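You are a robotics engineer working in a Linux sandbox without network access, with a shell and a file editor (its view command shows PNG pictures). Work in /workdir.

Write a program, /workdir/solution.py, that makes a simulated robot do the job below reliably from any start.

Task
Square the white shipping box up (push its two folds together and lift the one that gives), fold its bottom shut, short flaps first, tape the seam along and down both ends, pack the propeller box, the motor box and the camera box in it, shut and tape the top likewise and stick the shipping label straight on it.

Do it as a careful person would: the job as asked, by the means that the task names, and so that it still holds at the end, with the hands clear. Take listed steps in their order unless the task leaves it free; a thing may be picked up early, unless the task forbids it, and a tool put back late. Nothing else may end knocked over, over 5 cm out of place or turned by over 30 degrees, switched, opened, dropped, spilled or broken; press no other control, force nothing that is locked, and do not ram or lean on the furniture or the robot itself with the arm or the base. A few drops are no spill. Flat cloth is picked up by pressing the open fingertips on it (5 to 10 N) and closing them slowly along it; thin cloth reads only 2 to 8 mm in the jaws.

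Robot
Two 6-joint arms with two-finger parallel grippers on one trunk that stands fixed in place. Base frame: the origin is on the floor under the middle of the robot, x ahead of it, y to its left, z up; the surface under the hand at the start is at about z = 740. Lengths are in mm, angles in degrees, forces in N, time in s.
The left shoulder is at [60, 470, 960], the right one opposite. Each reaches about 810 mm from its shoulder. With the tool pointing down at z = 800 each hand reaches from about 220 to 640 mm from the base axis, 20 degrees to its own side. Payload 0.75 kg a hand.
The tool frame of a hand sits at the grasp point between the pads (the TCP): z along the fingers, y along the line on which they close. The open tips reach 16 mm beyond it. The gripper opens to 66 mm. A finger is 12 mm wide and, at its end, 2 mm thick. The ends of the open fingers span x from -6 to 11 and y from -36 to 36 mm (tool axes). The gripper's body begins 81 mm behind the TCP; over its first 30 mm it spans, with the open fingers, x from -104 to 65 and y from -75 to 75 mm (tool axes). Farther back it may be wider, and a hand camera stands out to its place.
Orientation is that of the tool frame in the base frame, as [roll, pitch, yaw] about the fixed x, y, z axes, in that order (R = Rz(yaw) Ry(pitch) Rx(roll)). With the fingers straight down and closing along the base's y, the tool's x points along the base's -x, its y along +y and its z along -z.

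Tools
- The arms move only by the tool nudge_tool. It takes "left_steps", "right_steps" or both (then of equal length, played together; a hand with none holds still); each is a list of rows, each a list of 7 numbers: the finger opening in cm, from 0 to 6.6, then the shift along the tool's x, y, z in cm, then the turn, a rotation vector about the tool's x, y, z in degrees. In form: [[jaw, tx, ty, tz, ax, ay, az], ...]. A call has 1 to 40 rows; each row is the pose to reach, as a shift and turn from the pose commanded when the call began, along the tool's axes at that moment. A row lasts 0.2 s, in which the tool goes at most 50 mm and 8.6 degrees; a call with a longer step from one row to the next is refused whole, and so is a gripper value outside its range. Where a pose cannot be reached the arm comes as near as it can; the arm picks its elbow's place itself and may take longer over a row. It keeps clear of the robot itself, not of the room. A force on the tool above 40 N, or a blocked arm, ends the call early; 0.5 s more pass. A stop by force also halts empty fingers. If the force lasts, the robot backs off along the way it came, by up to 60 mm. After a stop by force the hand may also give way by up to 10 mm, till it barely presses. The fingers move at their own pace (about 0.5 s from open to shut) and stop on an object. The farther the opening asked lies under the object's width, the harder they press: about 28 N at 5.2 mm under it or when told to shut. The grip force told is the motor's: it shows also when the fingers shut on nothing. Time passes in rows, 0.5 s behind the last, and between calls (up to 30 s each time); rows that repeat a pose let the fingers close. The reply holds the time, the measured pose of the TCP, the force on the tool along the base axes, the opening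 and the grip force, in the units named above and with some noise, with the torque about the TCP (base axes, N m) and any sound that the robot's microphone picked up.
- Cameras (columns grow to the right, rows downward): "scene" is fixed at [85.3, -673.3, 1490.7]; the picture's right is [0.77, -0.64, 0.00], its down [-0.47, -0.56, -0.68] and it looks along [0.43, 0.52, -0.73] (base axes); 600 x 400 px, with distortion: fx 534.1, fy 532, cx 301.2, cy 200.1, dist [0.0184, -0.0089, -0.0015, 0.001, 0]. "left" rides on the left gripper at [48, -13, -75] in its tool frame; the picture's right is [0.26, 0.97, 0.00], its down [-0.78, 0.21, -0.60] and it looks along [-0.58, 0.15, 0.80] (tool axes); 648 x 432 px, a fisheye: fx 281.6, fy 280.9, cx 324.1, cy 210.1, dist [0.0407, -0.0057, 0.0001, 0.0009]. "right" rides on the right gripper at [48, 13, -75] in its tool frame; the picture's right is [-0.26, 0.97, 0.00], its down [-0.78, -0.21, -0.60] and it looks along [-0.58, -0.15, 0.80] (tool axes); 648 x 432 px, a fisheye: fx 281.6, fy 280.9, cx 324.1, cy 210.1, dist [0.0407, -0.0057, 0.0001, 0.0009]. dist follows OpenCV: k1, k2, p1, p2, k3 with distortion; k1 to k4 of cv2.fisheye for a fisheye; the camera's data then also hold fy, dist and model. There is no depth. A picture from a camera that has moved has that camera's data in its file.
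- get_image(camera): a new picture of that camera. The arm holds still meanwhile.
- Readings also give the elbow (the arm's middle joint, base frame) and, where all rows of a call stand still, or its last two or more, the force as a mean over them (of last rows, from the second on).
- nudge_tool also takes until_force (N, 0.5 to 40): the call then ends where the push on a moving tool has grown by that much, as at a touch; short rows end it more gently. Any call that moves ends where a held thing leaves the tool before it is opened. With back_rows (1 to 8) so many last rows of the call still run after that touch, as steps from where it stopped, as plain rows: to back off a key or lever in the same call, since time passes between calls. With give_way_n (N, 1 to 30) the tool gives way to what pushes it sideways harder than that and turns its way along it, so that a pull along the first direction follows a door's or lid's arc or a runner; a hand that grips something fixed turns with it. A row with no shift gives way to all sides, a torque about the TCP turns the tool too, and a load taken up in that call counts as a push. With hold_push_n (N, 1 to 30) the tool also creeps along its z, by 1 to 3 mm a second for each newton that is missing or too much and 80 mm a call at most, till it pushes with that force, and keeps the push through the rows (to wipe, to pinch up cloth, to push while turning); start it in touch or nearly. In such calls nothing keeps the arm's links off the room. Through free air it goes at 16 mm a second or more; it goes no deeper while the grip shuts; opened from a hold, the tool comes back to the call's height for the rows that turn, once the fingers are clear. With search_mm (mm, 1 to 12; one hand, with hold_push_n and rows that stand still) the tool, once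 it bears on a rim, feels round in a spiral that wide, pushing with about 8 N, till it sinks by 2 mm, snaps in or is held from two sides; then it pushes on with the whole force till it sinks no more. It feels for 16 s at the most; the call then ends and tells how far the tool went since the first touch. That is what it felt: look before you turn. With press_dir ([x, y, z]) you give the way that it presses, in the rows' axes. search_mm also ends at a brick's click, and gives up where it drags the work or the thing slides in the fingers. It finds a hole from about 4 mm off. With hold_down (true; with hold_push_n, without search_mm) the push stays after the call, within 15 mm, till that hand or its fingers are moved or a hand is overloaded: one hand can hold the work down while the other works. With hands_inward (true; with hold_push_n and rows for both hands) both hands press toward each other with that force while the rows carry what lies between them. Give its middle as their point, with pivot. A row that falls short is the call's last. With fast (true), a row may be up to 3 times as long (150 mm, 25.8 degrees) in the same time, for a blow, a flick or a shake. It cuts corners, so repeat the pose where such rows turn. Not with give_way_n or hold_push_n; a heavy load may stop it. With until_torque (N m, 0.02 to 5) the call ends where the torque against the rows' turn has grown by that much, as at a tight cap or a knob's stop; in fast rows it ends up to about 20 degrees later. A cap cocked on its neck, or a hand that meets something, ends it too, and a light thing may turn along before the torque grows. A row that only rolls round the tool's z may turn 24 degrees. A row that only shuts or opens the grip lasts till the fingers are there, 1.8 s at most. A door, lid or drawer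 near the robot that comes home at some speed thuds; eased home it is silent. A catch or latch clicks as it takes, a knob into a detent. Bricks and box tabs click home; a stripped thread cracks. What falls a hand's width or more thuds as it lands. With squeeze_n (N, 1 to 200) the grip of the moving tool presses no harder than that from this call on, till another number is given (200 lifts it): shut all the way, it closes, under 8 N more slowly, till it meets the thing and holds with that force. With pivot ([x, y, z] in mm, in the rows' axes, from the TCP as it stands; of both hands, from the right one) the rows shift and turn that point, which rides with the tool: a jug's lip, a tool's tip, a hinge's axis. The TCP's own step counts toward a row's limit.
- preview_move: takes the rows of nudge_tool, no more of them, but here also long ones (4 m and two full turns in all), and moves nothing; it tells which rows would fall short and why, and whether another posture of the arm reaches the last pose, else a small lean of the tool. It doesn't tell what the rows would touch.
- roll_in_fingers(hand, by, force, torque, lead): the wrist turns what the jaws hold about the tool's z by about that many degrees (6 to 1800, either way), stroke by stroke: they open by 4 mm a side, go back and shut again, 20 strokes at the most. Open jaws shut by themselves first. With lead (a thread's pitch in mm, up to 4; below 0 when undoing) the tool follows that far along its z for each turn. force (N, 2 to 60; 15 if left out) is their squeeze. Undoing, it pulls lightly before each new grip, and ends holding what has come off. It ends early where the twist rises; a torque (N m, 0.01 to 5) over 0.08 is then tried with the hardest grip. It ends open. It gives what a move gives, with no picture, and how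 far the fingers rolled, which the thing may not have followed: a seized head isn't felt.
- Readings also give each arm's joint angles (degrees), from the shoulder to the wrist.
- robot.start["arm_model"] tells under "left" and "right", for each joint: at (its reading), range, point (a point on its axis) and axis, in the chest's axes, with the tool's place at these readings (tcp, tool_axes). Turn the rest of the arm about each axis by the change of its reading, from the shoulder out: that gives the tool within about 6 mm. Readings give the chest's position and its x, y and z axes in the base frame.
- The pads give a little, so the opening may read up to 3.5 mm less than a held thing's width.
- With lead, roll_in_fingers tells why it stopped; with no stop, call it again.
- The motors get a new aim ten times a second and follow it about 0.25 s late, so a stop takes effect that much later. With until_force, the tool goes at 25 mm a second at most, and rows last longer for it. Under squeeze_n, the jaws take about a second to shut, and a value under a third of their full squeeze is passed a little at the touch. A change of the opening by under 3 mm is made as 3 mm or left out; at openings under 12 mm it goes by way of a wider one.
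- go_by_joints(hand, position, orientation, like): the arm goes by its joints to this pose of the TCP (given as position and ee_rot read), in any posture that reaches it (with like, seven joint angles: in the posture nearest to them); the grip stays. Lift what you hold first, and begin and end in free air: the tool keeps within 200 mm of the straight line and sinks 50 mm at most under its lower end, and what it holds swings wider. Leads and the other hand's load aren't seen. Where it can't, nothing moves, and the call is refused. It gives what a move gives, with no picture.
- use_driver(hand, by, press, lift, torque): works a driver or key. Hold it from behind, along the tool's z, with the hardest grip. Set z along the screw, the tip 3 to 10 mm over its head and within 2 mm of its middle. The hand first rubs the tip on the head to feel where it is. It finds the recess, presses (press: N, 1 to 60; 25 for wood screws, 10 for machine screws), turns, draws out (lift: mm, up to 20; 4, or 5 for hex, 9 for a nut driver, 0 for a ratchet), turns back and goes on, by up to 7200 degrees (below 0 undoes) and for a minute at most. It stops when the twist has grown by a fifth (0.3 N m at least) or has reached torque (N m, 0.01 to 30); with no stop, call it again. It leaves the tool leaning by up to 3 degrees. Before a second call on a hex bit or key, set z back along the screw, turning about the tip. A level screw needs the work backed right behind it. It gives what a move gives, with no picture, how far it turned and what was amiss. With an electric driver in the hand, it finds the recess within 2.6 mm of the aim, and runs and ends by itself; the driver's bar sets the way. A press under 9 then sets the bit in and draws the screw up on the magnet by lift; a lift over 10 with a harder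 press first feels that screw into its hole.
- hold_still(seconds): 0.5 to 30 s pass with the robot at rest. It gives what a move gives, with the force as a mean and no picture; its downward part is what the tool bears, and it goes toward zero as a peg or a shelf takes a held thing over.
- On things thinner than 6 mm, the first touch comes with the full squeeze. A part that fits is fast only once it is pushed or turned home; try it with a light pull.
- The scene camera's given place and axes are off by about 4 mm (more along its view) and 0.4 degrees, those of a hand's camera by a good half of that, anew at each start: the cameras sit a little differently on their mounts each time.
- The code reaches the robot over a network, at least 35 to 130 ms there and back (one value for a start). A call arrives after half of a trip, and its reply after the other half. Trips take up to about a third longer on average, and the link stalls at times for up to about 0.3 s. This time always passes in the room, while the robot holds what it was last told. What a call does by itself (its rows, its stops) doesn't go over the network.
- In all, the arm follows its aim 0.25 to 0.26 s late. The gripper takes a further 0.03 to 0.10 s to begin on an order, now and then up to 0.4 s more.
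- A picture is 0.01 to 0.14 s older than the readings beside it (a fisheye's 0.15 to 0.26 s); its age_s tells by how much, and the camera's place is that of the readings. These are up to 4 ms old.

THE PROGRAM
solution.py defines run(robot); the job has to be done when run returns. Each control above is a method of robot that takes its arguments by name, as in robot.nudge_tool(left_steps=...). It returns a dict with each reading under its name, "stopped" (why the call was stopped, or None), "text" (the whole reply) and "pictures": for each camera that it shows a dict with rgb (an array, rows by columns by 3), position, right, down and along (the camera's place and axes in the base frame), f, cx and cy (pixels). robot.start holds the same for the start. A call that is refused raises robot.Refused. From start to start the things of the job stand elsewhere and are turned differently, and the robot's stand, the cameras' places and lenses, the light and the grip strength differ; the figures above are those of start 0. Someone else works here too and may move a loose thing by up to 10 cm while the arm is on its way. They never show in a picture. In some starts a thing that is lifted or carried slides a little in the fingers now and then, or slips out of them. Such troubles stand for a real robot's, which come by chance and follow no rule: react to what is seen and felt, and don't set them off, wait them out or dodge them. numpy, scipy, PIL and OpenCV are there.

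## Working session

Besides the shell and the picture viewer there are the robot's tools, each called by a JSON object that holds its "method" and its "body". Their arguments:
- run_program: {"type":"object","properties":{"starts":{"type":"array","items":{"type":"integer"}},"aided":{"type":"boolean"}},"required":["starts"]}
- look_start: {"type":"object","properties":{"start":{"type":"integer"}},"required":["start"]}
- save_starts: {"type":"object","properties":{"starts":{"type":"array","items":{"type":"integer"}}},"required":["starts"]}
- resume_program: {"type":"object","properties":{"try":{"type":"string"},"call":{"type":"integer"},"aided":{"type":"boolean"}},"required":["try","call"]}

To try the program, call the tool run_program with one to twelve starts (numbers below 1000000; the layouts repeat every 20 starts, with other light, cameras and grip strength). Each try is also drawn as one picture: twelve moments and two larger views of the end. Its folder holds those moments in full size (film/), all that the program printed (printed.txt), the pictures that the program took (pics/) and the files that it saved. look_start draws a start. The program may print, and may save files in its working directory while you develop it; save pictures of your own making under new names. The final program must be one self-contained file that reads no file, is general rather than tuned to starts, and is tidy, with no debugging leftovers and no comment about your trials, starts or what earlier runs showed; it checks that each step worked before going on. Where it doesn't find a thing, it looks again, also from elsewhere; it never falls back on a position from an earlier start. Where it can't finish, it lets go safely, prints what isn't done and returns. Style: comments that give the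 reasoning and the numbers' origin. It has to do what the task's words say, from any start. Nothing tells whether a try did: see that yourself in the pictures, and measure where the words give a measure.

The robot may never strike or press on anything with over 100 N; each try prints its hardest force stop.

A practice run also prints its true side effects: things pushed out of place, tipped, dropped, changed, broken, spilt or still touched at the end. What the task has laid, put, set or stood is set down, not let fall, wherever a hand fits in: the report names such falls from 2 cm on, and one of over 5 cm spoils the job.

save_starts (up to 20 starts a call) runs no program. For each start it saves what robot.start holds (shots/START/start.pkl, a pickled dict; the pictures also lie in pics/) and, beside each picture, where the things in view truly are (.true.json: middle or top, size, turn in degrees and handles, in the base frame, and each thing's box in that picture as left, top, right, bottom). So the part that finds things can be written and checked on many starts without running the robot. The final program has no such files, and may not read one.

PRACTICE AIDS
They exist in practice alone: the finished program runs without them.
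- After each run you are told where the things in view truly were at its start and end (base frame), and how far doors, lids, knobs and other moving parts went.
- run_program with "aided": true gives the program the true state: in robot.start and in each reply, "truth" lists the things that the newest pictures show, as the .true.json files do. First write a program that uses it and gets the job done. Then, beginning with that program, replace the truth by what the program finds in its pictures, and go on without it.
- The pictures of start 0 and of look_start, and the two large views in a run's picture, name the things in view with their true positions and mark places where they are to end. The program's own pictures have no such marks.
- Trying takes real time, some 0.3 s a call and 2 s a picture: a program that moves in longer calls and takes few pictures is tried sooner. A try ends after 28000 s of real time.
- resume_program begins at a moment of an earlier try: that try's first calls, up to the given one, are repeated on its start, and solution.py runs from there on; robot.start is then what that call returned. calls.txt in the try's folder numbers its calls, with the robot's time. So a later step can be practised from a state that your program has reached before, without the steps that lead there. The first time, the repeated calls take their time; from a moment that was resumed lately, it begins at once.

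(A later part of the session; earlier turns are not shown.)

```bash
cd /workdir && cat final/4see.py
```

```text
# ---------------------------------------------------------------------------------------------------------------
# Seeing. Things are convex solids of known size and colour. Their outlines are matched to the edges in the
# pictures, and one least-squares fit places the things and the cameras (and so corrects the arms' readings).

MAT, WHITE, YELLOW, RED, BLUE, ORANGE, OTHER, UNSEEN, BROWN = range(9)
TAPE = ORANGE, YELLOW, BROWN    # in the shade it is paler, and in the mat's green light less red
# Shade and glare take a thing's colour. What each then looks like, and against which colours it still stands out:
FADING = {WHITE: (OTHER, MAT), BLUE: ((WHITE, OTHER), (MAT, *TAPE)), ORANGE: (BROWN, (MAT, WHITE, BLUE))}


def project(cam, pose_cam, pts):
    """Pixels of base-frame points; NaN for those that the lens does not show."""
    p = apply(inv(pose_cam), np.atleast_2d(pts))
    k = cam["dist"]
    if cam["model"] == "fisheye":
        r = np.maximum(np.hypot(p[:, 0], p[:, 1]), 1e-9)
        t = np.arctan2(r, p[:, 2])
        t2 = t * t
        s = t * (1 + t2 * (k[0] + t2 * (k[1] + t2 * (k[2] + t2 * k[3])))) / r
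        x, y = p[:, 0] * s, p[:, 1] * s
    else:
        z = np.maximum(p[:, 2], 1.0)
        a, b = np.clip(p[:, 0] / z, -1.5, 1.5), np.clip(p[:, 1] / z, -1.5, 1.5)
        r2 = a * a + b * b
        s = 1 + r2 * (k[0] + r2 * (k[1] + r2 * k[4]))
        x = a * s + 2 * k[2] * a * b + k[3] * (r2 + 2 * a * a)
        y = b * s + k[2] * (r2 + 2 * b * b) + 2 * k[3] * a * b
    return np.column_stack([cam["f"] * x + cam["cx"], cam["fy"] * y + cam["cy"]])


def rays(cam, pose_cam, px):
    px = np.asarray(px, float).reshape(-1, 1, 2)
    K = np.array([[cam["f"], 0, cam["cx"]], [0, cam["fy"], cam["cy"]], [0, 0, 1]])
    undistort = cv2.fisheye.undistortPoints if cam["model"] == "fisheye" else cv2.undistortPoints
    n = undistort(px, K, np.asarray(cam["dist"], float)).reshape(-1, 2)
    d = np.column_stack([n, np.ones(len(n))])
    return d / np.linalg.norm(d, axis=1, keepdims=True) @ pose_cam[:3, :3].T


def told_pose(cam):
    R = np.column_stack([cam["right"], cam["down"], cam["along"]])
    u, _, vt = np.linalg.svd(R)
    return pose(cam["position"], u @ vt)


def colours(rgb):
    """Colour class of each pixel. Logarithms of channel ratios do not change with brightness."""
    level = np.log(cv2.GaussianBlur(rgb, (0, 0), 0.8).astype(np.float32) + 4)
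    green = level[..., 1]
    r, b = level[..., 0] - green, level[..., 2] - green
    mat = (r + b < -0.25) & (r + b > -0.7) & (np.abs(r - b + 0.13) < 0.33)
    lit = green > 3.5
    shade = np.median(green[mat & lit]) if (mat & lit).sum() > 3000 else 4.7
    kinds = {MAT: mat & lit,
             WHITE: (np.abs(r + b) < 0.2) & (np.abs(r - b) < 0.33) & (green > shade - 0.1),
             YELLOW: (b < -0.5) & (r < -0.27 * b) & (r > -0.2),
             ORANGE: (b < -0.47) & (r > -0.27 * b) & (r < -0.9 * b),
             RED: (r > 0.35) & (b > -0.4 * r) & (b < 0.3),
             BLUE: (b - r > 0.6) & (b > 0.22),
             BROWN: (r - b > 0.42) & (r > 0) & lit}
    return np.select(list(kinds.values()), list(kinds), OTHER).astype(np.uint8)


class Shot:
    """A picture, and the camera's pose as a function of the unknowns. `balls` cover the robot."""

    def __init__(self, picture, carrier, unknowns, balls):
        self.lens, self.rgb, self.carrier = picture, picture["rgb"], carrier
        self.play = Unknown([0.7] * 3 + [0.12] * 3)
        self.unknowns = [*unknowns, self.play]
        height, width = self.rgb.shape[:2]
        coarse = np.mgrid[2:height:4, 2:width:4][::-1].transpose(1, 2, 0)
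        T = self.frames()[0]
        sight = self.sight = rays(picture, T, coarse)
        balls = balls[np.linalg.norm(balls[:, :3] - T[:3, 3], axis=1) > balls[:, 3] + 12]
        to_ball = balls[:, :3] - T[:3, 3]
        distance = np.linalg.norm(to_ball, axis=1)
        cover = np.cos(np.arcsin(balls[:, 3] / distance) + np.radians(1.5))
        hidden = (sight @ (to_ball.T / distance) > cover).any(axis=1)
        # The fisheyes are black beyond some 63 degrees from their axis.
        hidden |= sight @ T[:3, 2] < np.cos(np.radians(61))
        self.kind = colours(self.rgb)
        self.kind[self.per_pixel(hidden)] = UNSEEN

    def frames(self):
        return [self.carrier() @ nudged(self.play.value)]

    def pixels(self, points):
        return project(self.lens, self.frames()[0], points)

    def kind_at(self, px):
        px = np.clip(px, -9, 9999).astype(np.float32)
        return cv2.remap(self.kind, px[..., 0], px[..., 1], cv2.INTER_NEAREST, borderValue=UNSEEN)

    def per_pixel(self, of_sight_lines):
        coarse = of_sight_lines.reshape(self.kind[2::4, 2::4].shape).astype(np.uint8)
        return cv2.resize(coarse, self.kind.shape[::-1], interpolation=cv2.INTER_NEAREST) > 0

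    def behind(self, things, colour):
        """A copy that tells nothing where these things may hide one of this colour."""
        twin = copy.copy(self)
        twin.kind = np.where(self.per_pixel(self.covered_by(things)) & (self.kind != colour), np.uint8(UNSEEN), self.kind)
        return twin

    def covered_by(self, things):
        """Which of the sight lines, one to every fourth pixel each way, meet the things."""
        eye = self.frames()[0][:3, 3]
        cones = [outline(apply(T, cuboid(2 * half)), eye)[1] for thing in things for T, half in thing.blocks()]
        return np.any([within(normals, self.sight) for normals in cones], axis=0)


def outline(corners, eye):
    """The silhouette of a convex solid: its corners from the eye, and outward normals of the planes through its sides."""
    sight = corners - eye
    middle = sight.mean(axis=0)
    flat = sight @ axes_zx(middle, [0.3, 0.9, 0.1])
    flat = 1000 * flat[:, :2] / np.maximum(flat[:, 2:], 5)
    ring = sight[cv2.convexHull(flat.astype(np.float32), returnPoints=False).ravel()]
    normals = np.cross(ring, np.roll(ring, -1, axis=0))
    normals /= np.maximum(np.linalg.norm(normals, axis=1, keepdims=True), 1e-9)
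    return ring, normals * -np.sign(normals @ middle)[:, None]


def within(normals, sight):
    return (sight @ normals.T < 0).all(axis=1)


def border(inside, outside):
    """Where along lines of half-pixel steps the one kind lies 2.5 to 4 pixels before and the other as far after."""
    return inside[:, :-16] & inside[:, 3:-13] & outside[:, 16:] & outside[:, 13:-3]


def edge_matches(shot, things, others, reach):
    """Samples the things' outlines and seeks each sample's edge up to `reach` pixels along its normal.

    Gives per thing: the solid's number, the point, its normal, and how far out the edge was seen (pixels; NaN if not).
    """
    T, f = shot.frames()[0], shot.lens["f"]
    eye = T[:3, 3]
    cones = [(thing, k, colour, *outline(corners, eye)) for thing in [*things, *others] for k, (corners, colour) in enumerate(thing.solids())]
    found = {}
    for thing in things:
        parts = []
        for owner, k, colour, ring, normals in cones:
            if owner is thing:
                side = np.roll(ring, -1, axis=0) - ring
                ends = np.cumsum(np.linalg.norm(np.cross(ring, side), axis=1) / (ring ** 2).sum(axis=1) * f)
                along = np.interp(np.arange(2.0, ends[-1], 4.0), np.r_[0, ends], np.arange(len(ends) + 1))
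                i = along.astype(int)
                parts.append(np.column_stack([ring[i] + (along - i)[:, None] * side[i], normals[i], np.tile([k, colour], (len(i), 1))]))
        sight, normal, (solid, colour) = (lambda a: (a[:, :3], a[:, 3:6], a[:, 6:].T.astype(int)))(np.vstack(parts))
        pixel = np.linalg.norm(sight, axis=1, keepdims=True) / f
        free = sight @ T[:3, 2] > 0.3 * f * pixel[:, 0]
        for out in (0.3, 4 + reach / 2):
            for cone in cones:
                free &= ~within(cone[4], sight + out * pixel * normal)
        px = project(shot.lens, T, eye + sight)
        free &= shot.kind_at(px[None])[0] != UNSEEN if len(px) else free
        if free.sum() < 3:
            continue
        sight, normal, solid, colour, pixel, px = (a[free] for a in (sight, normal, solid, colour, pixel, px))
        across = project(shot.lens, T, eye + sight + pixel * normal) - px
        steps = np.arange(-reach - 4, reach + 4.1, 0.5)
        line = (px[:, None] + across[:, None] * steps[:, None]).astype(np.float32)
        kind = shot.kind_at(line)
        own = kind == colour[:, None]
        edge = border(own, ~own & (kind != UNSEEN))
        for true, (faded, around) in FADING.items():
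            edge |= border(own | np.isin(kind, faded), np.isin(kind, around)) & (colour[:, None] == true)
        rgb = cv2.remap(shot.rgb, line[..., 0], line[..., 1], cv2.INTER_LINEAR).astype(np.float32)
        change = np.linalg.norm(rgb[:, 10:-6] - rgb[:, 6:-10], axis=2)
        steps = steps[8:-8]
        score = change * edge * np.exp(-(steps / reach) ** 2)
        rows, j = np.arange(len(px)), np.clip(score.argmax(axis=1), 1, len(steps) - 2)
        before, peak, after = (change[rows, j + d] for d in (-1, 0, 1))
        offset = steps[j] + 0.5 * np.clip(0.5 * (before - after) / np.minimum(before - 2 * peak + after, -1e-3), -1, 1)
        good = (score.max(axis=1) > 8) & (peak >= np.maximum(before, after) - 2)
        found[thing] = (solid, eye + sight, normal, np.where(good, offset, np.nan))
    return found


def twists(owner, columns, size):
    """How the owner's frames shift and turn (about the origin) with each of the free unknowns."""
    back = np.array([inv(T) for T in owner.frames()])
    out = np.zeros((len(back), 6, size))
    for unknown in owner.unknowns:
        for k, column in enumerate(columns.get(unknown, ())):
            unknown.value[k] += 1e-3
            D = (np.array(owner.frames()) @ back - np.eye(4)) / 1e-3
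            unknown.value[k] -= 1e-3
            out[:, :, column] = np.column_stack([D[:, :3, 3], D[:, 2, 1], D[:, 0, 2], D[:, 1, 0]])
    return out


def adjust(matches, free, scatter):
    """One robust Gauss-Newton step on the `free` unknowns. `matches` holds what edge_matches gave for each shot."""
    ends = np.cumsum([len(u.value) for u in free])
    columns = {u: range(end - len(u.value), end) for u, end in zip(free, ends)}
    moves = {thing: twists(thing, columns, ends[-1]) for thing in {t for found in matches.values() for t in found}}
    J, offsets = [np.zeros((0, ends[-1]))], [np.zeros(0)]
    for shot, found in matches.items():
        eye, camera = shot.frames()[0][:3, 3], twists(shot, columns, ends[-1])
        for thing, match in found.items():
            solid, point, normal, offset = (a[np.isfinite(match[3])] for a in match)
            slope = normal * shot.lens["f"] / np.linalg.norm(point - eye, axis=1, keepdims=True)
            J.append(np.einsum("ni,nik->nk", np.hstack([slope, np.cross(point, slope)]), (moves[thing] - camera)[solid]))
            offsets.append(offset)
    J, offsets = np.vstack(J), np.concatenate(offsets)
    firm = np.concatenate([u.spread for u in free]) ** -2.0
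    pull = firm * np.concatenate([u.expected - u.value for u in free])
    step = np.zeros(ends[-1])
    for soft in scatter * vec(4, 2, 1.4, 1, 1):
        weight = 1 / (soft ** 2 + (offsets - J @ step) ** 2) / 3
        normal_matrix = J.T @ (weight[:, None] * J) + np.diag(firm)
        step = np.linalg.solve(normal_matrix, J.T @ (weight * offsets) + pull)
    doubt = np.sqrt(np.diag(np.linalg.inv(normal_matrix)))
    for u in free:
        u.value += step[columns[u]]
        u.doubt = doubt[columns[u]]


# How far (pixels) the edges are sought in each round of a fit.
NEAR, WIDE = (14, 10, 7, 5, 3, 3), (28, 20, 14, 10, 7, 5, 3, 3)


def fit(shots, things, others=(), also=(), reaches=NEAR):
    """Fits the things (and the unknowns in `also`) to the shots; each then has the share of its outline that was met."""
    free = [u for thing in things for u in thing.unknowns] + [shot.play for shot in shots] + list(also)
    for reach in reaches:
        matches = {shot: edge_matches(shot, things, others, reach) for shot in shots}
        adjust(matches, free, max(0.5, reach / 7))
    for thing in things:
        offsets = np.concatenate([found[thing][3] for found in matches.values() if thing in found] + [np.full(10, np.nan)])
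        thing.met = np.mean(np.abs(np.nan_to_num(offsets, nan=9)) < 1.5)


def seek(shots, thing, cell=4.0):
    """Copies of the thing, where its cross-sections have its colour in all shots and their surroundings have not.

    End for end a thing may look much the same, so each third of a full turn has its own copy.
    """
    turns, solids = thing.turns, thing.at(0, 0, 0).solids()
    rim = int(max(np.linalg.norm(corners[:, :2], axis=1).max() for corners, _ in solids) / cell) + 7
    xs, ys = (np.arange(low - rim * cell, high + rim * cell, cell) for low, high in thing.region)
    scores = np.zeros((len(turns), len(xs), len(ys)), np.float32)
    for z, colour in thing.levels:
        grid = np.stack([*np.meshgrid(xs, ys, indexing="ij"), np.full(scores.shape[1:], z)], axis=2).reshape(-1, 3)
        votes, voters = np.full(scores.shape[1:], 0.1, np.float32), np.full(scores.shape[1:], 0.3, np.float32)
        for shot in shots:
            kind = shot.kind_at(shot.pixels(grid).reshape(len(xs), len(ys), 2))
            votes += (kind == colour) + (kind == (BROWN if colour == ORANGE else OTHER)) * max(thing.shaded, 0.6 * (colour in (BLUE, ORANGE)))
            voters += kind != UNSEEN
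        # Closing fills in the lettering.
        cover, section = cv2.morphologyEx(votes / voters, cv2.MORPH_CLOSE, np.ones((7, 7), np.uint8)), []
        for corners in (corners for corners, c in solids if c == colour):
            height = corners[:, 2] - z
            section += [p for p, h in zip(corners, height) if abs(h) < 7]
            section += [a + (b - a) * ha / (ha - hb) for a, ha in zip(corners, height) for b, hb in zip(corners, height) if ha < 0 < hb]
        for k, turn in enumerate(turns):
            ring = cv2.convexHull(np.round(16 * ((np.array(section) @ rz(turn).T)[:, 1::-1] / cell + rim)).astype(np.int32))
            body = cv2.fillConvexPoly(np.zeros((2 * rim + 1,) * 2, np.uint8), ring, 1, shift=4)
            around = cv2.dilate(body, np.ones((9, 9), np.uint8)) - body
            inner = body - cv2.erode(body, np.ones((13, 13), np.uint8))
            scores[k] += cv2.filter2D(cover ** 2, -1, inner / inner.sum() - around / around.sum())
    count = max(1, round(np.ptp(turns) / 120))
    for sector, score in zip(np.array_split(turns, count), np.array_split(scores[:, rim:-rim, rim:-rim], count)):
        k, i, j = np.unravel_index(score.argmax(), score.shape)
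        yield thing.at(xs[i + rim], ys[j + rim], sector[k])


def blobs(shot, thing):
    """Sight lines (camera axes) to patches on the mat that have the thing's colour and about its size."""
    (corners, colour), T = thing.shapes[0], shot.frames()[0]
    patch = cv2.morphologyEx((shot.kind == colour).astype(np.uint8), cv2.MORPH_CLOSE, np.ones((5, 5), np.uint8))
    found = []
    for contour in cv2.findContours(patch, cv2.RETR_EXTERNAL, cv2.CHAIN_APPROX_SIMPLE)[0]:
        moments = cv2.moments(cv2.convexHull(contour))
        if moments["m00"] < 100:
            continue
        px = vec(moments["m10"], moments["m01"]) / moments["m00"]
        sight = rays(shot.lens, T, px)[0]
        distance = (thing.height - T[2, 3]) / min(sight[2], -0.05)
        ring = contour[:, 0] - px
        around = shot.kind_at((px + ring * (1 + 5 / np.linalg.norm(ring + 1e-3, axis=1, keepdims=True)))[None])
        area = moments["m00"] * (distance / shot.lens["f"]) ** 2 / np.prod(np.ptp(corners, axis=0)[:2])
        if np.mean(around == MAT) > 0.6 and 0.5 < area < 2.5 and distance < 1100:
            found.append((sight @ T[:3, :3], T[:3, 3] + distance * sight))
    return found


def rough_fit(shots, goods, unknowns):
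    """A first correction of the readings, which may be 8 degrees off, from the middles of the coloured boxes."""
    seen = {(shot, thing): blobs(shot, thing) for shot in shots for thing in goods}
    for thing in goods:
        spots = np.array([spot[:2] for shot in shots for _, spot in seen[shot, thing]]).reshape(-1, 2)
        spots = spots[(np.abs(spots - [400, 150]) < [300, 350]).all(axis=1)]
        if len(spots):
            support = np.exp(-np.linalg.norm(spots[:, None] - spots, axis=2) ** 2 / 60 ** 2).sum(axis=1)
            thing.where.expect([*spots[support.argmax()], 0])
    for gate in (80, 50, 30, 20, 12):
        matches = {shot: {} for shot in shots}
        for (shot, thing), patches in seen.items():
            T, middle = shot.frames()[0], thing.frame()[:3, 3]
            axes = axes_zx(middle - T[:3, 3], T[:3, 0])
            for sight, _ in patches:
                offset = shot.lens["f"] * (T[:3, :3] @ sight) @ axes[:, :2]
                if np.linalg.norm(offset) < gate:
                    matches[shot][thing] = (np.zeros(2, int), np.array([middle, middle]), axes[:, :2].T, offset)
        adjust(matches, [thing.where for thing in goods] + unknowns, gate / 10)


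def share(shots, points, colour, outward=None, unseen=0):
    """The share of the points that have this colour (or one of these) in some shot, among those that any shot shows.

    Points on a face with the normal `outward` count only in the shots that face it.
    """
    facing = [shot for shot in shots if outward is None or unit(shot.frames()[0][:3, 3] - points.mean(axis=0)) @ outward > 0.3]
    kinds = np.array([shot.kind_at(shot.pixels(points)[None])[0] for shot in facing] + [np.full(len(points), UNSEEN)])
    seen = (kinds != UNSEEN).any(axis=0).sum()
    return np.isin(kinds, colour).any(axis=0).sum() / seen if seen else unseen
```

View /workdir/runs/180_start214/film.png

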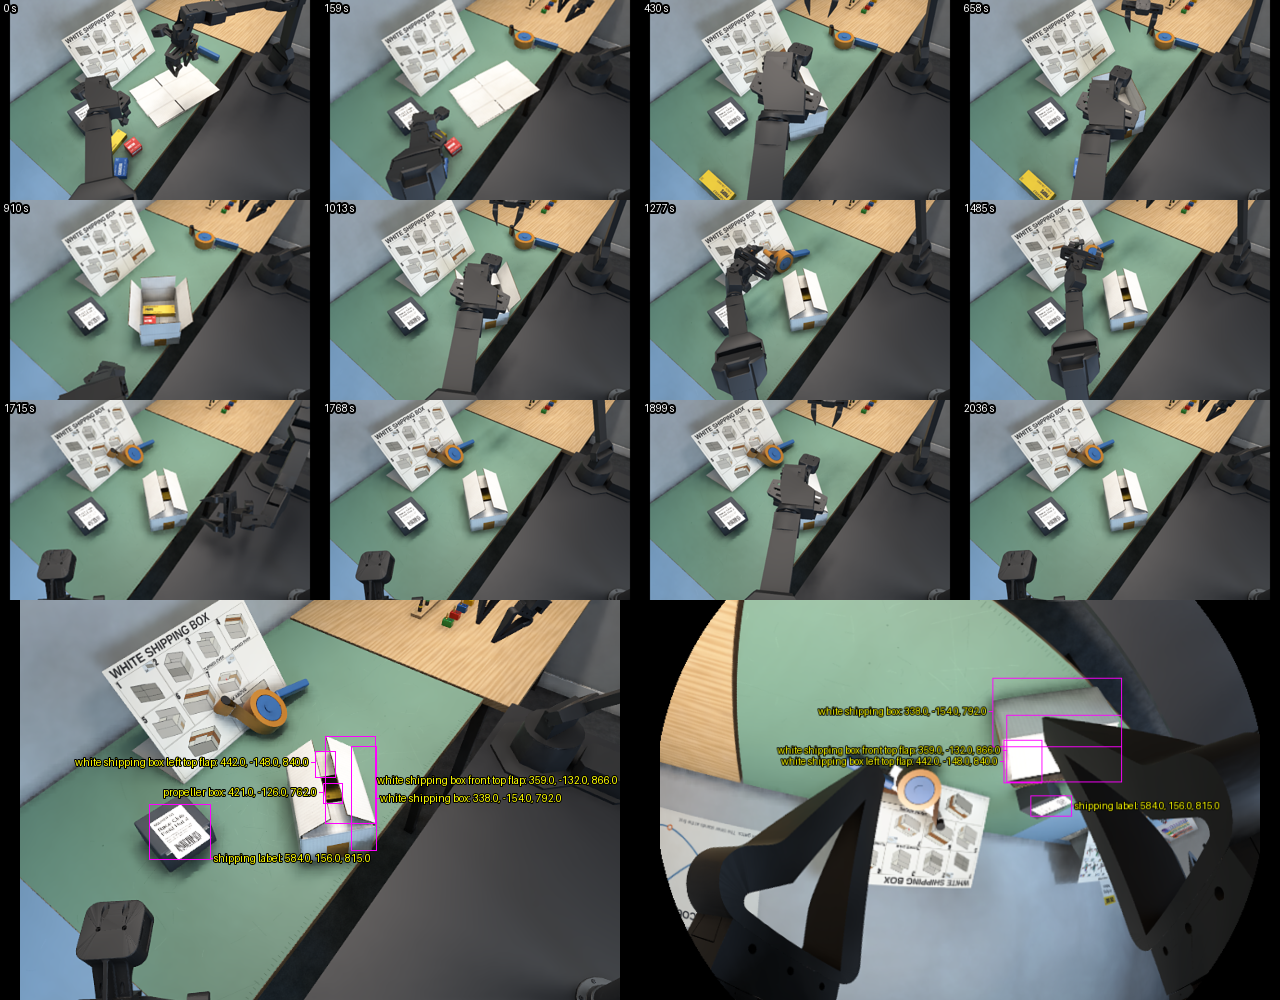

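View /workdir/runs/180_start219/film.png

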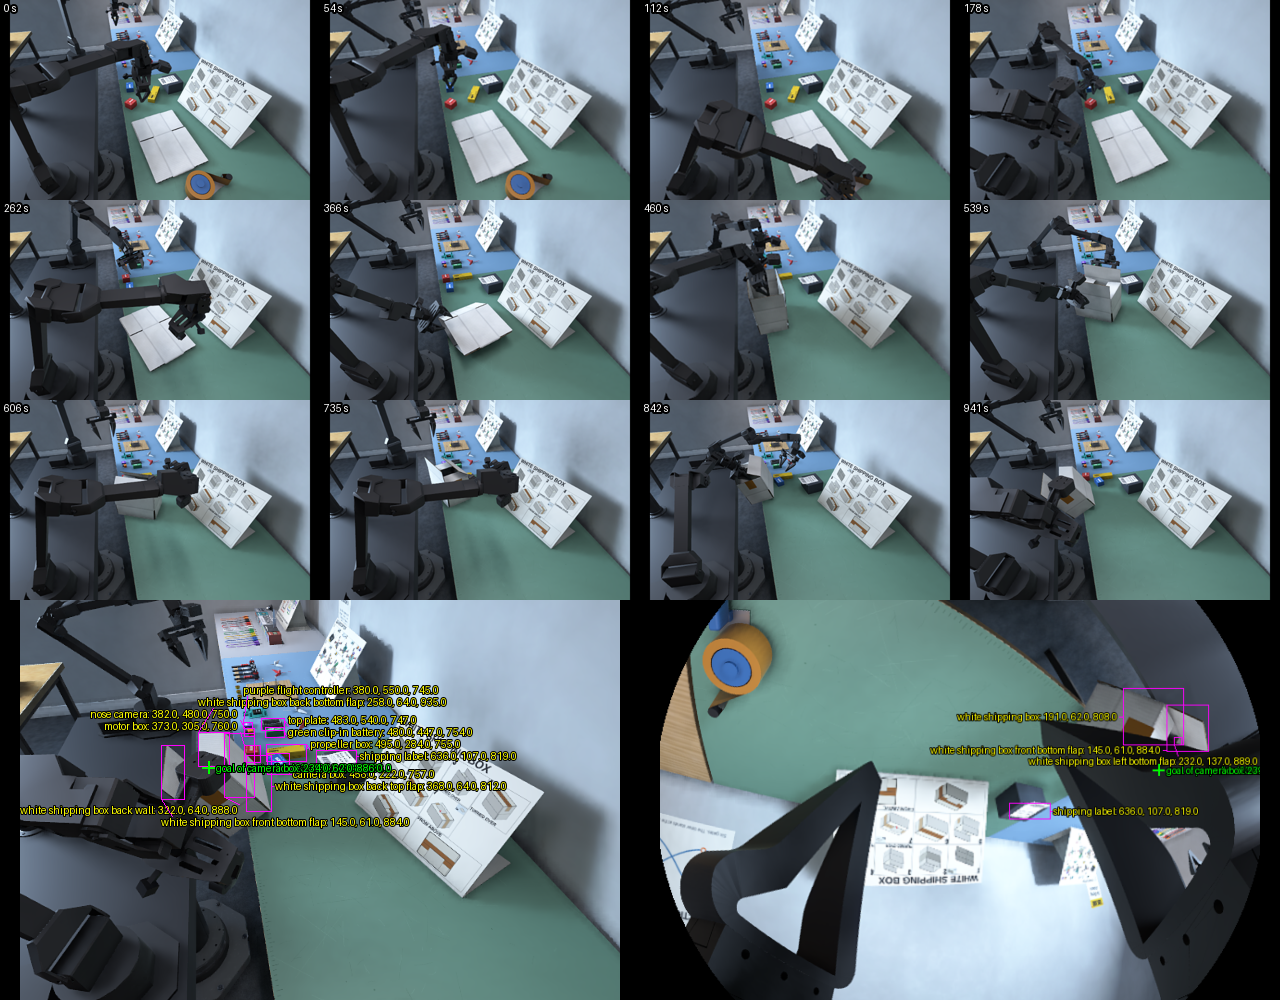

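```bash
cd /workdir && mkdir -p final_bak26 && cp final/*.py final_bak26/ && cat final/6acts.py
```

```text
# ---------------------------------------------------------------------------------------------------------------
# Actions. Each gives orders to `bot`, the real one or a rehearsal of it. Its last arguments are the ways in which
# it can be done. Without a target, one that moves the box is rehearsed no farther than its setting out.
# Side +1 is the left hand's, side -1 the right hand's.

# A hand that has nothing to do waits here, high and far out, with its camera toward the work.
REST = {"left": pose([250, 400, 1080], axes_zx(lean(-50, 25), -rz(-50) @ X)),
        "right": pose([270, -470, 1080], axes_zx(lean(50, 25), -rz(50) @ X))}


def both(function, *arguments):
    return {"left": function(1, *arguments), "right": function(-1, *arguments)}


def pick(bot, thing, hand, grasp):
    """Takes a thing from the table. `grasp` is the tool's pose in the thing's frame."""
    def above(height):
        return {hand: shifted(thing.frame() @ grasp, height * Z)}

    bot.jaws(**{hand: min(OPEN, thing.width + 18)})
    bot.travel(**{other(hand): REST[other(hand)]})
    shots = bot.arrive(thing, **above(75))
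    bot.move(**above(45), step=10)
    bot.settle(hand)
    bot.check(thing, [hand], shots)
    bot.move(**above(0), step=10)
    bot.settle(hand)
    lifted = [thing.frame() @ T @ grasp for T in thing.ascent(grasp)]
    bot.grip(**{hand: 0})
    bot.hold(hand, thing, grasp)
    bot.move(**{hand: lifted}, step=12, turn=4)


def put(bot, thing, hand, grasp, place):
    """Lays the thing down with its frame at `place`. For the last few mm the arm no longer bears its weight."""
    grasp, place = bot.hold(hand, thing, grasp), shifted(place, -thing.sunk * Z)
    *low, near, high = (place @ T for T in thing.ascent(grasp))
    bot.travel(**{hand: high @ grasp})
    # It may have slid on the way. If it has turned between the pads again, it will turn back as it touches down.
    grasp = pose(bot.hold(hand, thing, grasp)[:3, 3], grasp[:3, :3])
    bot.move(**{hand: near @ grasp}, step=12)
    bot.settle(hand)
    bot.move(**{hand: [T @ grasp for T in low[::-1]]}, step=10, turn=4)
    bot.release(hand)
    bot.move(**{hand: place @ grasp}, step=3)
    bot.grip(**{hand: min(OPEN, thing.width + 18)})
    bot.move(**{hand: place @ shifted(grasp, 70 * Z)}, step=12)


def slide(bot, box, target, left_way, right_way):
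    """Slides the flat box over the table between the fingertips. Each way begins with their place along the fold.

    The left hand, which has far to reach, leans with shut fingers; the right one's stand upright and keep the fold down.
    """
    def at_fold(side, ground, out, height):
        if side > 0:
            along, slant, azimuth, spin = left_way
            point = [along, LONG / 2 + 3 + 3 * cos(spin) + out, height + 1.5]
            return ground @ tip_at(point, lean(azimuth, slant), -rz(azimuth + spin) @ X, 3.5 + 5.5 * cos(spin))
        along, slant, facing = right_way
        point = [along, -LONG / 2 - SHORT * cos(box.corner) - out, SHORT * sin(max(box.corner - 4, 0)) + height]
        return ground @ tip_at(point, lean(90, slant), -facing * Y, 3.5 - 5.5 * facing)

    start, end = box.ground(), (target or box).ground()
    bot.jaws(left=0, right=OPEN)
    bot.arrive(box, **both(at_fold, start, 10, 50))
    bot.move(**both(at_fold, start, 10, 8), step=10)
    bot.settle(*HANDS, tolerance=1.5)
    bot.move(**both(lambda side: [at_fold(side, start, out, -0.5) for out in (10, 0)]), step=3)
    way = [blend(start, end, s) for s in (0, 0, *np.linspace(0, 1, 7))]
    bot.move(**both(lambda side: [at_fold(side, ground, 0, -0.5) for ground in way]), step=8, turn=2, push=both(lambda side: -Z), squeeze=6)
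    for ground in way[4::2]:
        bot.sweep(moved(ground @ inv(start), box.balls()))
    bot.move(**both(lambda side: [at_fold(side, end, 8, height) for height in (2, 20)]), step=5)
    bot.move(**both(at_fold, end, 10, 60))


def open_up(bot, box):
    """Pushes the folds together and lifts the right one, which gives, along its arc till the box is square.

    A push above or below a fold's crease keeps the box shut. So each fingertip, 11 mm wide, is pressed on the table and
    leans till its leading corner is at the crease, 3 and 7 mm up. As the left wall rises, the left hand leans out of its way.
    """
    ground = box.ground()

    def left(corner, out=0, height=-1):
        slant = np.interp(corner, [20, 80], [17, 52])
        return ground @ tip_at([0, LONG / 2 + 11 * cos(slant) + 3 * sin(corner) + out, height], lean(-90, slant), Y, 9)

    def right(corner, out=0, height=-1):
        radius, slant = np.interp(corner, [0, 30, 60], [SHORT, SHORT - 2, SHORT - 10]), np.interp(corner, [10, 40], [37, 28])
        y = -LONG / 2 - radius * cos(corner) - CARD * sin(corner) - out
        return ground @ tip_at([0, y, height + 11 * sin(slant) + radius * sin(corner)], lean(90, slant), -Y, -2)

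    def swing(first, last, **how):
        corners = np.linspace(first, last, int((last - first) / 4) + 2)
        bot.move(left=[left(corner) for corner in corners], right=[right(corner) for corner in corners], **how)

    def pushing(force, *down):
        return both(lambda side: -force * side * ground[:3, 1] - down[side < 0] * Z)

    bot.jaws(left=OPEN, right=OPEN)
    bot.arrive(box, left=left(0, 13, 45), right=right(0, 13, 45))
    bot.move(left=left(0, 12, 6), right=right(0, 12, 6), step=10)
    bot.settle(*HANDS, tolerance=1.5)
    bot.move(left=[left(0, 9), left(0)], right=[right(0, 9), right(0)], step=3, push=pushing(0, 5, 3))
    bot.move(left=[left(0)] * 3, right=[right(0)] * 3, push=pushing(21, 5, 3))
    swing(0, 10, push=pushing(21, 5, 0))
    swing(10, 26, push=pushing(12, 3, 0))
    swing(26, 92, wait=10)
    for corner in (10, 50, 92):
        bot.sweep(box.at(corner=corner).balls())
    # The box drives the soft left arm back a little.
    bot.sweep(moved(left(92, 15), HAND_BALLS))
    bot.move(right=[right(corner) for corner in range(88, 20, -4)] + [right(24, 25), right(24, 25, 60)])
    bot.move(left=left(92, 6, 60), step=12)


def stand_up(bot, box, target, facing):
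    """Scoops up the upper bottom flap, pinches it, and turns the box bottom up in the air; dragged, it would fall flat."""
    rise, half = CARD + SHORT * sin(box.corner), LONG_HINGE + FLAP
    far_edge = box.ground() @ pose([half, -SHORT / 2 * cos(box.corner), 0])

    def at_flap(edge, tipped, slant, opening):
        """The lower pad, 28 mm from its end, is at the flap's edge while the box is tipped about `edge`."""
        R = axes_zx(lean(0, slant), -facing * Y)
        return edge @ pose(ry(tipped) @ [-2 * half, 0, rise + 2 * (opening == 0)] - R @ [3.5, facing * opening / 2, -12], R)

    scoop = at_flap(far_edge, 0, 45, OPEN)
    bot.jaws(right=OPEN)
    bot.travel(left=REST["left"])
    bot.arrive(box, right=shifted(scoop, far_edge[:3, :3] @ [-38, 0, 20]))
    bot.settle("right", tolerance=2)
    bot.move(right=[shifted(scoop, far_edge[:3, :3] @ [-10, 0, 0])] + [at_flap(far_edge, a, 45 + a / 3, OPEN) for a in range(0, 26, 3)], step=6)
    bot.jaws(right=0)
    bot.move(right=at_flap(far_edge, 32, 58, 0), wait=3)
    end = target.ground() @ pose([-CARD - SHORT / 2 * sin(box.corner), 0, 0]) if target else far_edge
    way = [(shifted(blend(far_edge, end, s), 25 * Z), 32 + 58 * s) for s in np.linspace(0, bool(target), 8)]
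    bot.move(right=[at_flap(edge, a, 90 - a, 0) for edge, a in way], step=10)
    for edge, a in way[::2]:
        bot.sweep(moved(edge @ pose(R=ry(a)) @ inv(far_edge), box.balls()))
    if target:
        down = shifted(at_flap(end, 90, 0, 0), -Z)
        bot.move(right=down, step=5)
        bot.grip(right=40)
        bot.move(right=shifted(down, 60 * Z))


def carry(bot, box, target, bend, slants):
    """Carries the box by its upright short flaps. By turning them it bends the corners to `bend` on the way, if given."""
    def at_flap(side, rim, corner, lift):
        R = rz(corner - 90)
        return rim @ pose(side * (LONG / 2 * Y + R @ (CARD / 2 * Y)) + (45 + lift) * Z, R @ axes_zx(lean(0, slants[side < 0]), -X))

    start, end = box.rim(), (target or box).rim()
    way = [(blend(start, end, s), box.corner) for s in np.linspace(0, 1, 7)]
    if bend:
        way += [(end, corner) for corner in (*np.linspace(box.corner, bend, 14), *[bend] * 4, *np.linspace(bend, target.corner, 8))]
    bot.jaws(left=40, right=40)
    bot.arrive(box, **both(at_flap, *way[0], 56))
    bot.settle(*HANDS, tolerance=2)
    bot.move(**both(at_flap, *way[0], 0), step=12)
    bot.grip(left=0, right=0)
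    bot.move(**both(at_flap, *way[0], 12), step=6)
    bot.move(**both(lambda side: [at_flap(side, rim, corner, 12) for rim, corner in way]), step=20)
    for rim, corner in way[3::3]:
        bot.sweep(box.at(*rim[:2, 3], heading(rim[:, 0]), corner).balls())
    bot.move(**both(at_flap, *way[-1], -1), step=4)
    bot.grip(left=36, right=36)
    bot.move(**both(at_flap, *way[-1], 56), step=15)


def crease(bot, box, opening, slants):
    """Folds the short flaps in and pinches each against its wall. Bent that far, they spring back to about level."""
    rim = box.rim()

    def astride(side, inward, height):
        """The inner fingertip's place, from the flap's hinge, while the jaws are open."""
        point = [20, side * (LONG / 2 - inward + OPEN / 2), SHORT_HINGE - LONG_HINGE + height]
        return rim @ tip_at(point, lean(0, slants[side < 0]), -X)

    def arc(side):
        return [astride(side, 52 * sin(a) - np.interp(a, [0, 60, 90], [20, 8, 6]), 52 * cos(a) + CARD * sin(a)) for a in np.arange(0, 91, 7.5)]

    inward = (OPEN + opening) / 2 - CARD
    bot.jaws(left=OPEN, right=OPEN)
    bot.arrive(box, **both(astride, -32, 90))
    bot.settle(*HANDS, tolerance=2)
    bot.move(**both(astride, -32, 55))
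    bot.move(**both(arc))
    bot.move(**both(astride, inward, -38), step=8)
    bot.grip(left=opening, right=opening)
    bot.move(**both(astride, inward, -38), wait=4)
    bot.grip(left=OPEN, right=OPEN)
    bot.move(**both(astride, inward, 90), step=15)


def fold(bot, box, swings):
    """Folds both long flaps down at once, so that the pushes cancel. They spring back half way."""
    rim = box.rim()

    def on_flap(side, a, out=0):
        off = np.interp(a, [-35, 0, 60, 90], [11, 8, 6, CARD]) + out
        point = [side * (SHORT / 2 - 60 * sin(a) + off * cos(a)), 0, 60 * cos(a) + off * sin(a)]
        azimuth = 90 + 90 * side + swings[side < 0]
        return rim @ tip_at(point, lean(azimuth, np.interp(a, [-35, 0, 90], [52, 42, 52])), -rz(azimuth) @ X, 0)

    def against(side, a):
        return rim[:3, :3] @ vec(-side * cos(a), 0, -sin(a)) * np.interp(a, [-30, 0, 30, 90], [0, 4, 7, 9])

    first = min(0, *box.flaps.value[2:])
    bot.jaws(left=0, right=0)
    bot.arrive(box, **both(on_flap, first, 24))
    bot.settle(*HANDS, tolerance=2)
    bot.move(**both(on_flap, first, 3))
    for last in (20, 55, 86):
        bot.move(**both(lambda side: [on_flap(side, a) for a in np.linspace(first, last, 7)]), push=both(against, last), wait=3)
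        first = last
    bot.move(**both(lambda side: [on_flap(side, a) for a in range(80, 19, -10)] + [on_flap(side, 20, 20)]))


# The jaws hold the handle next to the roll, near the gun's centre of weight. They lean toward its head as far as the
# table allows: so the arm reaches both ends of the box, and the pads have enough of the handle's length for even a weak
# grip to bear the roller's pressure. The plain grasp serves only to move the gun about.
GUN_GRASP, PLAIN_GUN_GRASP = pose([-42, -17, 2], axes_zx(lean(0, 46), X)), pose([-40, -17, 4], axes_zx(-Z, -X))


def topple(bot, gun, slant, spin):
    """Pushes over a gun that stands on edge, so that it lies on its plate. It tips by itself after 25 degrees.

    Pushed level, it only slides; so the fingertip rises with it on an arc about the plate's lower edge.
    """
    azimuth = heading(-gun.frame()[:3, 2])
    x, y, z = apply(gun.frame(), [35, 7, -26])
    edge = pose([x, y, TABLE], rz(azimuth))

    def at_roll(angle, out=0, up=0):
        return edge @ tip_at(ry(angle) @ [-52 - out, 0, z - TABLE + 25] + up * Z, lean(0, slant), rz(spin) @ X)

    bot.jaws(right=0)
    bot.travel(left=REST["left"], right=at_roll(0, 22, 60))
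    bot.move(right=[at_roll(0, 22)] + [at_roll(angle) for angle in range(0, 51, 10)] + [at_roll(50, up=60)], step=6)


def heave(bot, gun, target, along, facing, slant, drag):
    """Raises the gun by the handle till it hangs, and lays it down as `target`. It turns between the pads meanwhile, so it
    can change sides. The head is dragged by `drag` if the arm does not reach over it.

    The pads' friction holds the hanging gun some 15 degrees off plumb. It has to lean the new way before it touches down.
    """
    def at_handle(lying, angle, slant=0, drag=0, up=0):
        frame = lying.frame()
        R = rz(heading(frame[:, 0])) @ ry(-slant) @ axes_zx(-Z, facing * np.sign(frame[2, 2]) * X)
        T = frame @ lying.raised(angle, drag * (1 - cos(angle)))
        bot.sweep(moved(T, gun.own_balls))
        return pose(apply(T, [along, -17, 0]) + up * Z - R @ [3.5, 0, 8], R)

    bot.jaws(right=44)
    bot.travel(left=REST["left"])
    bot.arrive(gun, right=at_handle(gun, 0, slant, up=75))
    bot.settle("right")
    bot.move(right=at_handle(gun, 0, slant), step=10)
    bot.grip(right=0)
    bot.move(right=[at_handle(gun, 75 * s, slant * (1 - s), drag, 40 * (s == 1)) for s in np.linspace(0.1, 1, 10)], step=15)
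    if target:
        bot.bear("right", gun, inv(gun.frame() @ gun.raised(75)) @ at_handle(gun, 75))
        bot.travel(right=at_handle(target, 75, up=40))
        bot.move(right=at_handle(target, 75, 42, up=40))
        bot.release("right")
        bot.move(right=[at_handle(target, 75 * s, 20 + 22 * s) for s in np.linspace(1, 0, 10)], step=15)
        bot.grip(right=44)
        bot.move(right=at_handle(target, 0, 20, up=70), step=12)


def tape(bot, box, gun, steepest, swing):
    """Rolls the tape up one end, along the seam and down the other end, while the left hand keeps the flaps shut.

    Tape sticks where the roller presses with some 6 N. The gun is always drawn, never pushed, or it would jam.
    """
    rim = box.rim()

    def roller(y, z, pitch):
        """At pitch 0 the handle points up; with more it leans the way that the gun goes."""
        return rim @ pose([0, y, z], np.column_stack([-Z, -Y, -X]) @ rz(pitch)) @ pose(-gun.tip) @ grasp

    def roller_at():
        return apply(inv(rim) @ bot.pose("right") @ inv(grasp), gun.tip)

    def roll(rows):
        """Each row holds the roller's axis (y, z), the gun's pitch, the push (y, z) and the length of a step."""
        for y, z, pitch, push_y, push_z, step in rows:
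            bot.move(right=roller(y, z, pitch), push={"right": rim[:3, :3] @ [0, push_y, push_z]}, step=step, turn=3, wait=int(abs(push_y) > 6))

    def along_wall(side, first, last):
        """Feels for an end wall and rolls along it, harder each time until tape is heard to rip off the roll."""
        nonlocal grasp
        for push in (8, 9.5, 11):
            roll([(side * 132, *first, 0, 0, 4), (side * 121, *first, -side * 7, 0, 4)])
            inside = roller_at()[1] - side * 5
            roll([(inside, *first, -side * push, 0, 4)])
            if abs(roller_at()[1]) < 100:
                raise Hindered("the box gives way to the tape gun")
            bot.listen()
            roll([(inside, *last, -side * push, -side * 3, 4)])
            if bot.heard("rip"):
                return
            roll([(side * 132, *last, 0, 0, 5)])
            grasp = checked_grasp()
        raise Hindered("the tape does not stick to the box's end")

    def along_lid(rows):
        bot.listen()
        roll(rows)
        if not bot.heard("rip") or bot.heard("snap"):
            raise Hindered("the tape does not stick to the seam")

    def on_seam(height):
        return rim @ tip_at([0, 85, height], lean(-90, 38), Y, -2)

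    def beside_seam(height):
        """Midway between the gun's side and the lid's edge."""
        return rim @ tip_at([52, 10, height], lean(180 + swing, 48), rz(swing) @ X, -2)

    def checked_grasp():
        held = bot.hold("right", gun, GUN_GRASP)
        if (np.array(gap(held, GUN_GRASP)) > [12, 13]).any():
            raise Hindered("the tape gun has slid in the fingers")
        return held

    grasp = checked_grasp()
    bot.jaws(left=62)
    bot.arrive(box, left=on_seam(85))
    bot.move(left=on_seam(62))
    bot.settle("left")
    bot.move(left=on_seam(25), step=8, push={"left": -14 * Z})
    bot.jaws(left=40)
    bot.move(left=on_seam(CARD), step=5, push={"left": -20 * Z})
    bot.travel(right=roller(-150, -42, -10))
    grasp = checked_grasp()
    bot.move(right=roller(-150, -42, -10))
    bot.settle("right")
    along_wall(-1, (-42, -10), (0, -5))
    along_lid([(-120, 16, 8, 5, 0, 4), (-110, 16, 15, 2, -2, 4), (-105, 12, 17, 3, -7, 4), (-62, 12, 20, 3, -7, 5)])
    # The tape now holds the flaps, and the left hand clears the seam. It goes on holding the box down.
    bot.move(left=on_seam(30), step=8)
    bot.jaws(left=30)
    bot.move(left=beside_seam(40))
    bot.move(left=beside_seam(CARD), step=8, push={"left": -20 * Z})
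    # The gun rocks in the jaws by 4 degrees either way. So the roller rides 5 mm higher on the lid than is read, and
    # once it has dropped over the far edge, which is felt for, it hangs 10 mm lower and farther out.
    along_lid([(85, 11, 25, 3, -8, 6), (104, 8, 55, 2, -8, 6)])
    level = roller_at()[2]
    for y in range(108, 144, 4):
        roll([(y, 8, 55, 0, -8, 2)])
        if roller_at()[2] < level - 5:
            break
    along_wall(1, (-2, steepest), (-48, steepest))
    # Drawn away from the box, the tape tightens over the blade and is cut.
    roll([(132, -48, steepest, 0, 0, 5), (130, -20, steepest, 0, 0, 3), (134, 30, 45, 0, 0, 5), (134, 110, 25, 0, 0, 8)])
    bot.move(left=beside_seam(40), step=12)


class Clasp:
    """Both hands on opposite walls, pressing toward each other. The right one's shut fingers bear the box, but only with a
    corner, so they are swung to the side. The left one's slide on the wall and just back it.
    """

    def __init__(self, bot, half, force, tilt, swing, facing=1):
        self.bot, self.half, self.force, self.tilt, self.swing, self.facing = bot, half, force, tilt, swing, facing

    def poses(self, frame, out=0):
        # Shut fingers form a wedge. Unless they meet the wall at 37 degrees or more, their side touches it and twists the box.
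        slant = max(45, np.degrees(np.arcsin(sin(37) / cos(self.swing))))
        return {"left": frame @ tip_at([self.half + out + 5.5 * sin(self.tilt), 0, 0], lean(180, 90 - self.tilt), self.facing * Z),
                "right": frame @ tip_at([-self.half - out - 3, 0, 0], lean(self.swing, slant), -Z)}

    def move(self, frames, share=1, step=8):
        for poses in map(self.poses, frames):
            self.bot.move(**poses, squeeze=share * self.force, step=step, turn=5)
            wanted, found = (gap(at["left"], at["right"])[0] for at in (poses, {h: self.bot.pose(h) for h in HANDS}))
            if found < wanted - 14:
                raise Hindered("the box is not between the hands")

    def take(self, box, frame, opening):
        self.bot.jaws(left=opening, right=0)
        self.bot.arrive(box, **self.poses(frame, 25))
        self.bot.settle(*HANDS)
        self.bot.move(**self.poses(frame), step=5)
        for share in (1 / 3, 2 / 3, 1):
            self.move([frame], share)

    def set_down(self, frame):
        low = shifted(frame, -3 * Z)
        self.move([low], step=4)
        # Shut fingers can cling to the wall and draw the box after them.
        self.bot.jaws(right=12)
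        self.bot.move(**{h: [T] * 4 for h, T in self.poses(low).items()})
        self.bot.move(**self.poses(frame, 25), step=6)


def flip(bot, box, aside, *way):
    """Turns the box over in its place. Lifted below its centre of weight, it rolls over its flaps and comes to hang upright.

    The fingertips take it 25 mm below that centre and `aside` of it. Up to 5 mm aside, friction would keep it from tipping.
    """
    def at(height, y=aside):
        return box.ground() @ pose([0, y, height])

    # With the joints' friction, 18 N just stays under the force stop.
    clasp = Clasp(bot, SHORT / 2 + CARD, 18, *way)
    clasp.take(box, at(87), 24)
    for roll in range(20, 270, 30):
        bot.sweep(moved(at(min(87 + 2 * roll, 150)) @ pose(R=rx(roll)) @ inv(at(87)), box.balls()))
    # Its farthest corner is 140 mm from the fingertips. Well clear of the table, it is given time to swing through.
    clasp.move([at(height) for height in (105, 120, 135, 150, 165, 178, 178, 178, 178)])
    # If it hangs askew, its low edge lands first. It is then laid down about that edge.
    clasp.move([at(150), at(130, -25), at(112, -12), at(101, -5)])
    clasp.set_down(at(93, 0))


def shove(bot, box, target, turn, *way):
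    """Carries the box between the hands, by its long walls or (turn 90) by its ends, once its flaps give no hold."""
    # Flared flaps would be in the way of hands at the long walls.
    turn = 90 if box.flaps.value.min() < -10 else turn
    start, end = (b.rim() @ pose(-28 * Z, rz(turn)) for b in (box, target or box))
    clasp = Clasp(bot, (LONG / 2 if turn else SHORT / 2) + CARD, 13, *way)
    clasp.take(box, start, OPEN)
    frames = [shifted(blend(start, end, s), 9 * Z) for s in np.linspace(0, 1, 7)]
    clasp.move(frames)
    for T in frames[2::2]:
        bot.sweep(moved(T @ inv(start), box.balls()))
    clasp.set_down(end)


def flare(bot, box, slants):
    """Bends the long top flaps outward, where they stay at some 30 degrees: between upright ones no hand fits in."""
    rim = box.rim()

    def astride(side, x, height):
        return rim @ tip_at([side * (x + OPEN / 2), 0, height + 2], lean(-90 * side, slants[side < 0]), side * Y)

    def swing(first, last, force):
        angles = np.linspace(first, last, 6)
        bot.move(**both(lambda side: [astride(side, SHORT / 2 + 55 * sin(a), 55 * cos(a)) for a in angles]),
                 push=both(lambda side: rim[:3, :3] @ vec(side * cos(last), 0, -sin(last)) * force), wait=2)

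    bot.jaws(left=OPEN, right=OPEN)
    bot.arrive(box, **both(astride, 60, 98))
    bot.settle(*HANDS, tolerance=2)
    bot.move(**both(astride, 60, 55), step=12)
    bot.move(**both(astride, 72, 55), step=6)
    swing(0, 34, 8)
    swing(34, 68, 8)
    bot.sweep(box.at(flaps=[0, 0, -70, -70]).balls())
    swing(68, 15, 0)
    bot.move(**both(astride, 85, 98))


def ware_grasp(ware, turn, slant=22, off=None, skew=0):
    """From above, across the ware's width; as given, it is the grasp for packing."""
    point = [ware.slot[4] if off is None else off, 0, ware.size[2] / 2 - 3]
    return pose(R=rz(turn)) @ pose(point, rz(skew) @ axes_zx(lean(0, slant), -X))


def stow(bot, box, ware):
    """Sets the ware in the left hand down in its slot."""
    x, y, turn, roll, _ = ware.slot

    def above(height):
        # High up the left arm does not reach the far end, so the ware goes there as it sinks.
        place = [x, np.interp(height, [120, 180], [y, 24]), 2 * CARD + ware.size[2] / 2 - ware.sunk + height]
        return box.ground() @ pose(place, rx(-roll) @ rz(turn - 90 * round(heading(grasp[:, 2]) / 90))) @ grasp

    grasp = bot.hold("left", ware, ware_grasp(ware, 0))
    bot.arrive(box, left=above(180))
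    grasp = bot.hold("left", ware, grasp)
    bot.move(left=[above(180), above(120), above(100)], step=12)
    bot.settle("left")
    bot.move(left=above(3 + ware.width / 2 * sin(roll)), step=8)
    bot.release("left")
    bot.grip(left=ware.width + 10)
    bot.move(left=[above(120), above(180)], step=15)


def label_grasp(skew, bend):
    """The fingertips are 14 mm in from the free end. They point `skew` off the label's length and `bend` down against it."""
    R = ry(bend) @ rz(skew) @ axes_zx(X, -Y)
    return pose(vec(-43, -0.3 * skew, 0) - R @ [3.5, 0, 16], R)


def peel(bot, label, skew):
    """Pinches the label's free end and peels it off upward. It then hangs 15 degrees below the fingers' line."""
    def at_label(back, *shift):
        return label.frame() @ shifted(label_grasp(skew, 18), shift) @ pose(-back * Z)

    bot.jaws(left=24)
    bot.travel(right=REST["right"])
    bot.arrive(label, left=at_label(35, 0, 0, 0))
    for back in (25, 0):
        bot.move(left=at_label(back, 0, 0, 0), step=5)
        bot.settle("left")
    bot.grip(left=0)
    bot.move(left=[at_label(0, x, 0, z) for x, z in ((0, 12), (3, 30), (10, 55), (20, 85), (20, 130))], step=4)
    bot.hold("left", label, label_grasp(skew, -15))


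LABEL_X = 32.0    # on the lid's half at +x; its edge stays 8 mm from the lid's


def stick(bot, box, label, skew, swing):
    """Sets the label's far end on the lid and lowers the rest about it; the right hand holds it down and rubs it on."""
    lid = box.rim() @ pose([LABEL_X, 0, 5.5], rz(-90))

    def lowered(angle, dip, back=0, up=0):
        """The label's line slopes by `angle` down to its far end, the fingers' line by `dip`."""
        root = pose(vec(57 - 100 * cos(angle) - back, 0, 100 * sin(angle) + up), ry(dip + 15))
        return lid @ root @ pose([43, 0, 0]) @ grasp

    def pressing(x, height):
        return lid @ tip_at([x, 0, height], lean(180 + swing, 25), rz(swing) @ X)

    def press(x):
        bot.move(right=pressing(x, 15), step=10)
        bot.move(right=pressing(x, -1), step=4, push={"right": -8 * Z})

    grasp = bot.hold("left", label, label_grasp(skew, -15))
    bot.jaws(right=50)
    bot.arrive(box, left=lowered(36, 20, up=40), right=pressing(95, 50))
    # The pinched end is stiff for 24 mm beyond the fingertips. Pressed onto the lid, it is levered against the lower
    # finger and sticks there for good; so the fingers stay flat and stop 11 mm above the lid.
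    for angle in (36, 30, 22, 14, 8):
        bot.move(left=lowered(angle, np.interp(angle, [8, 36], [26, 20])), step=4)
        bot.settle("left")
    bot.move(left=lowered(4.5, 26), step=2)
    bot.release("left")
    press(20)
    bot.jaws(left=12)
    bot.move(left=[lowered(4.5, 26, 1)] * 3 + [lowered(2, 31, 3), lowered(2, 31, 52, 1)], step=3)
    bot.move(left=lowered(2, 31, 77, 57))
    for last, x in zip((20, 48, -10, -30), (48, -10, -30, -50)):
        bot.move(right=pressing(last, 15), step=6)
        press(x)
    bot.move(right=[pressing(-50, 15), pressing(0, 70)], step=10)
```

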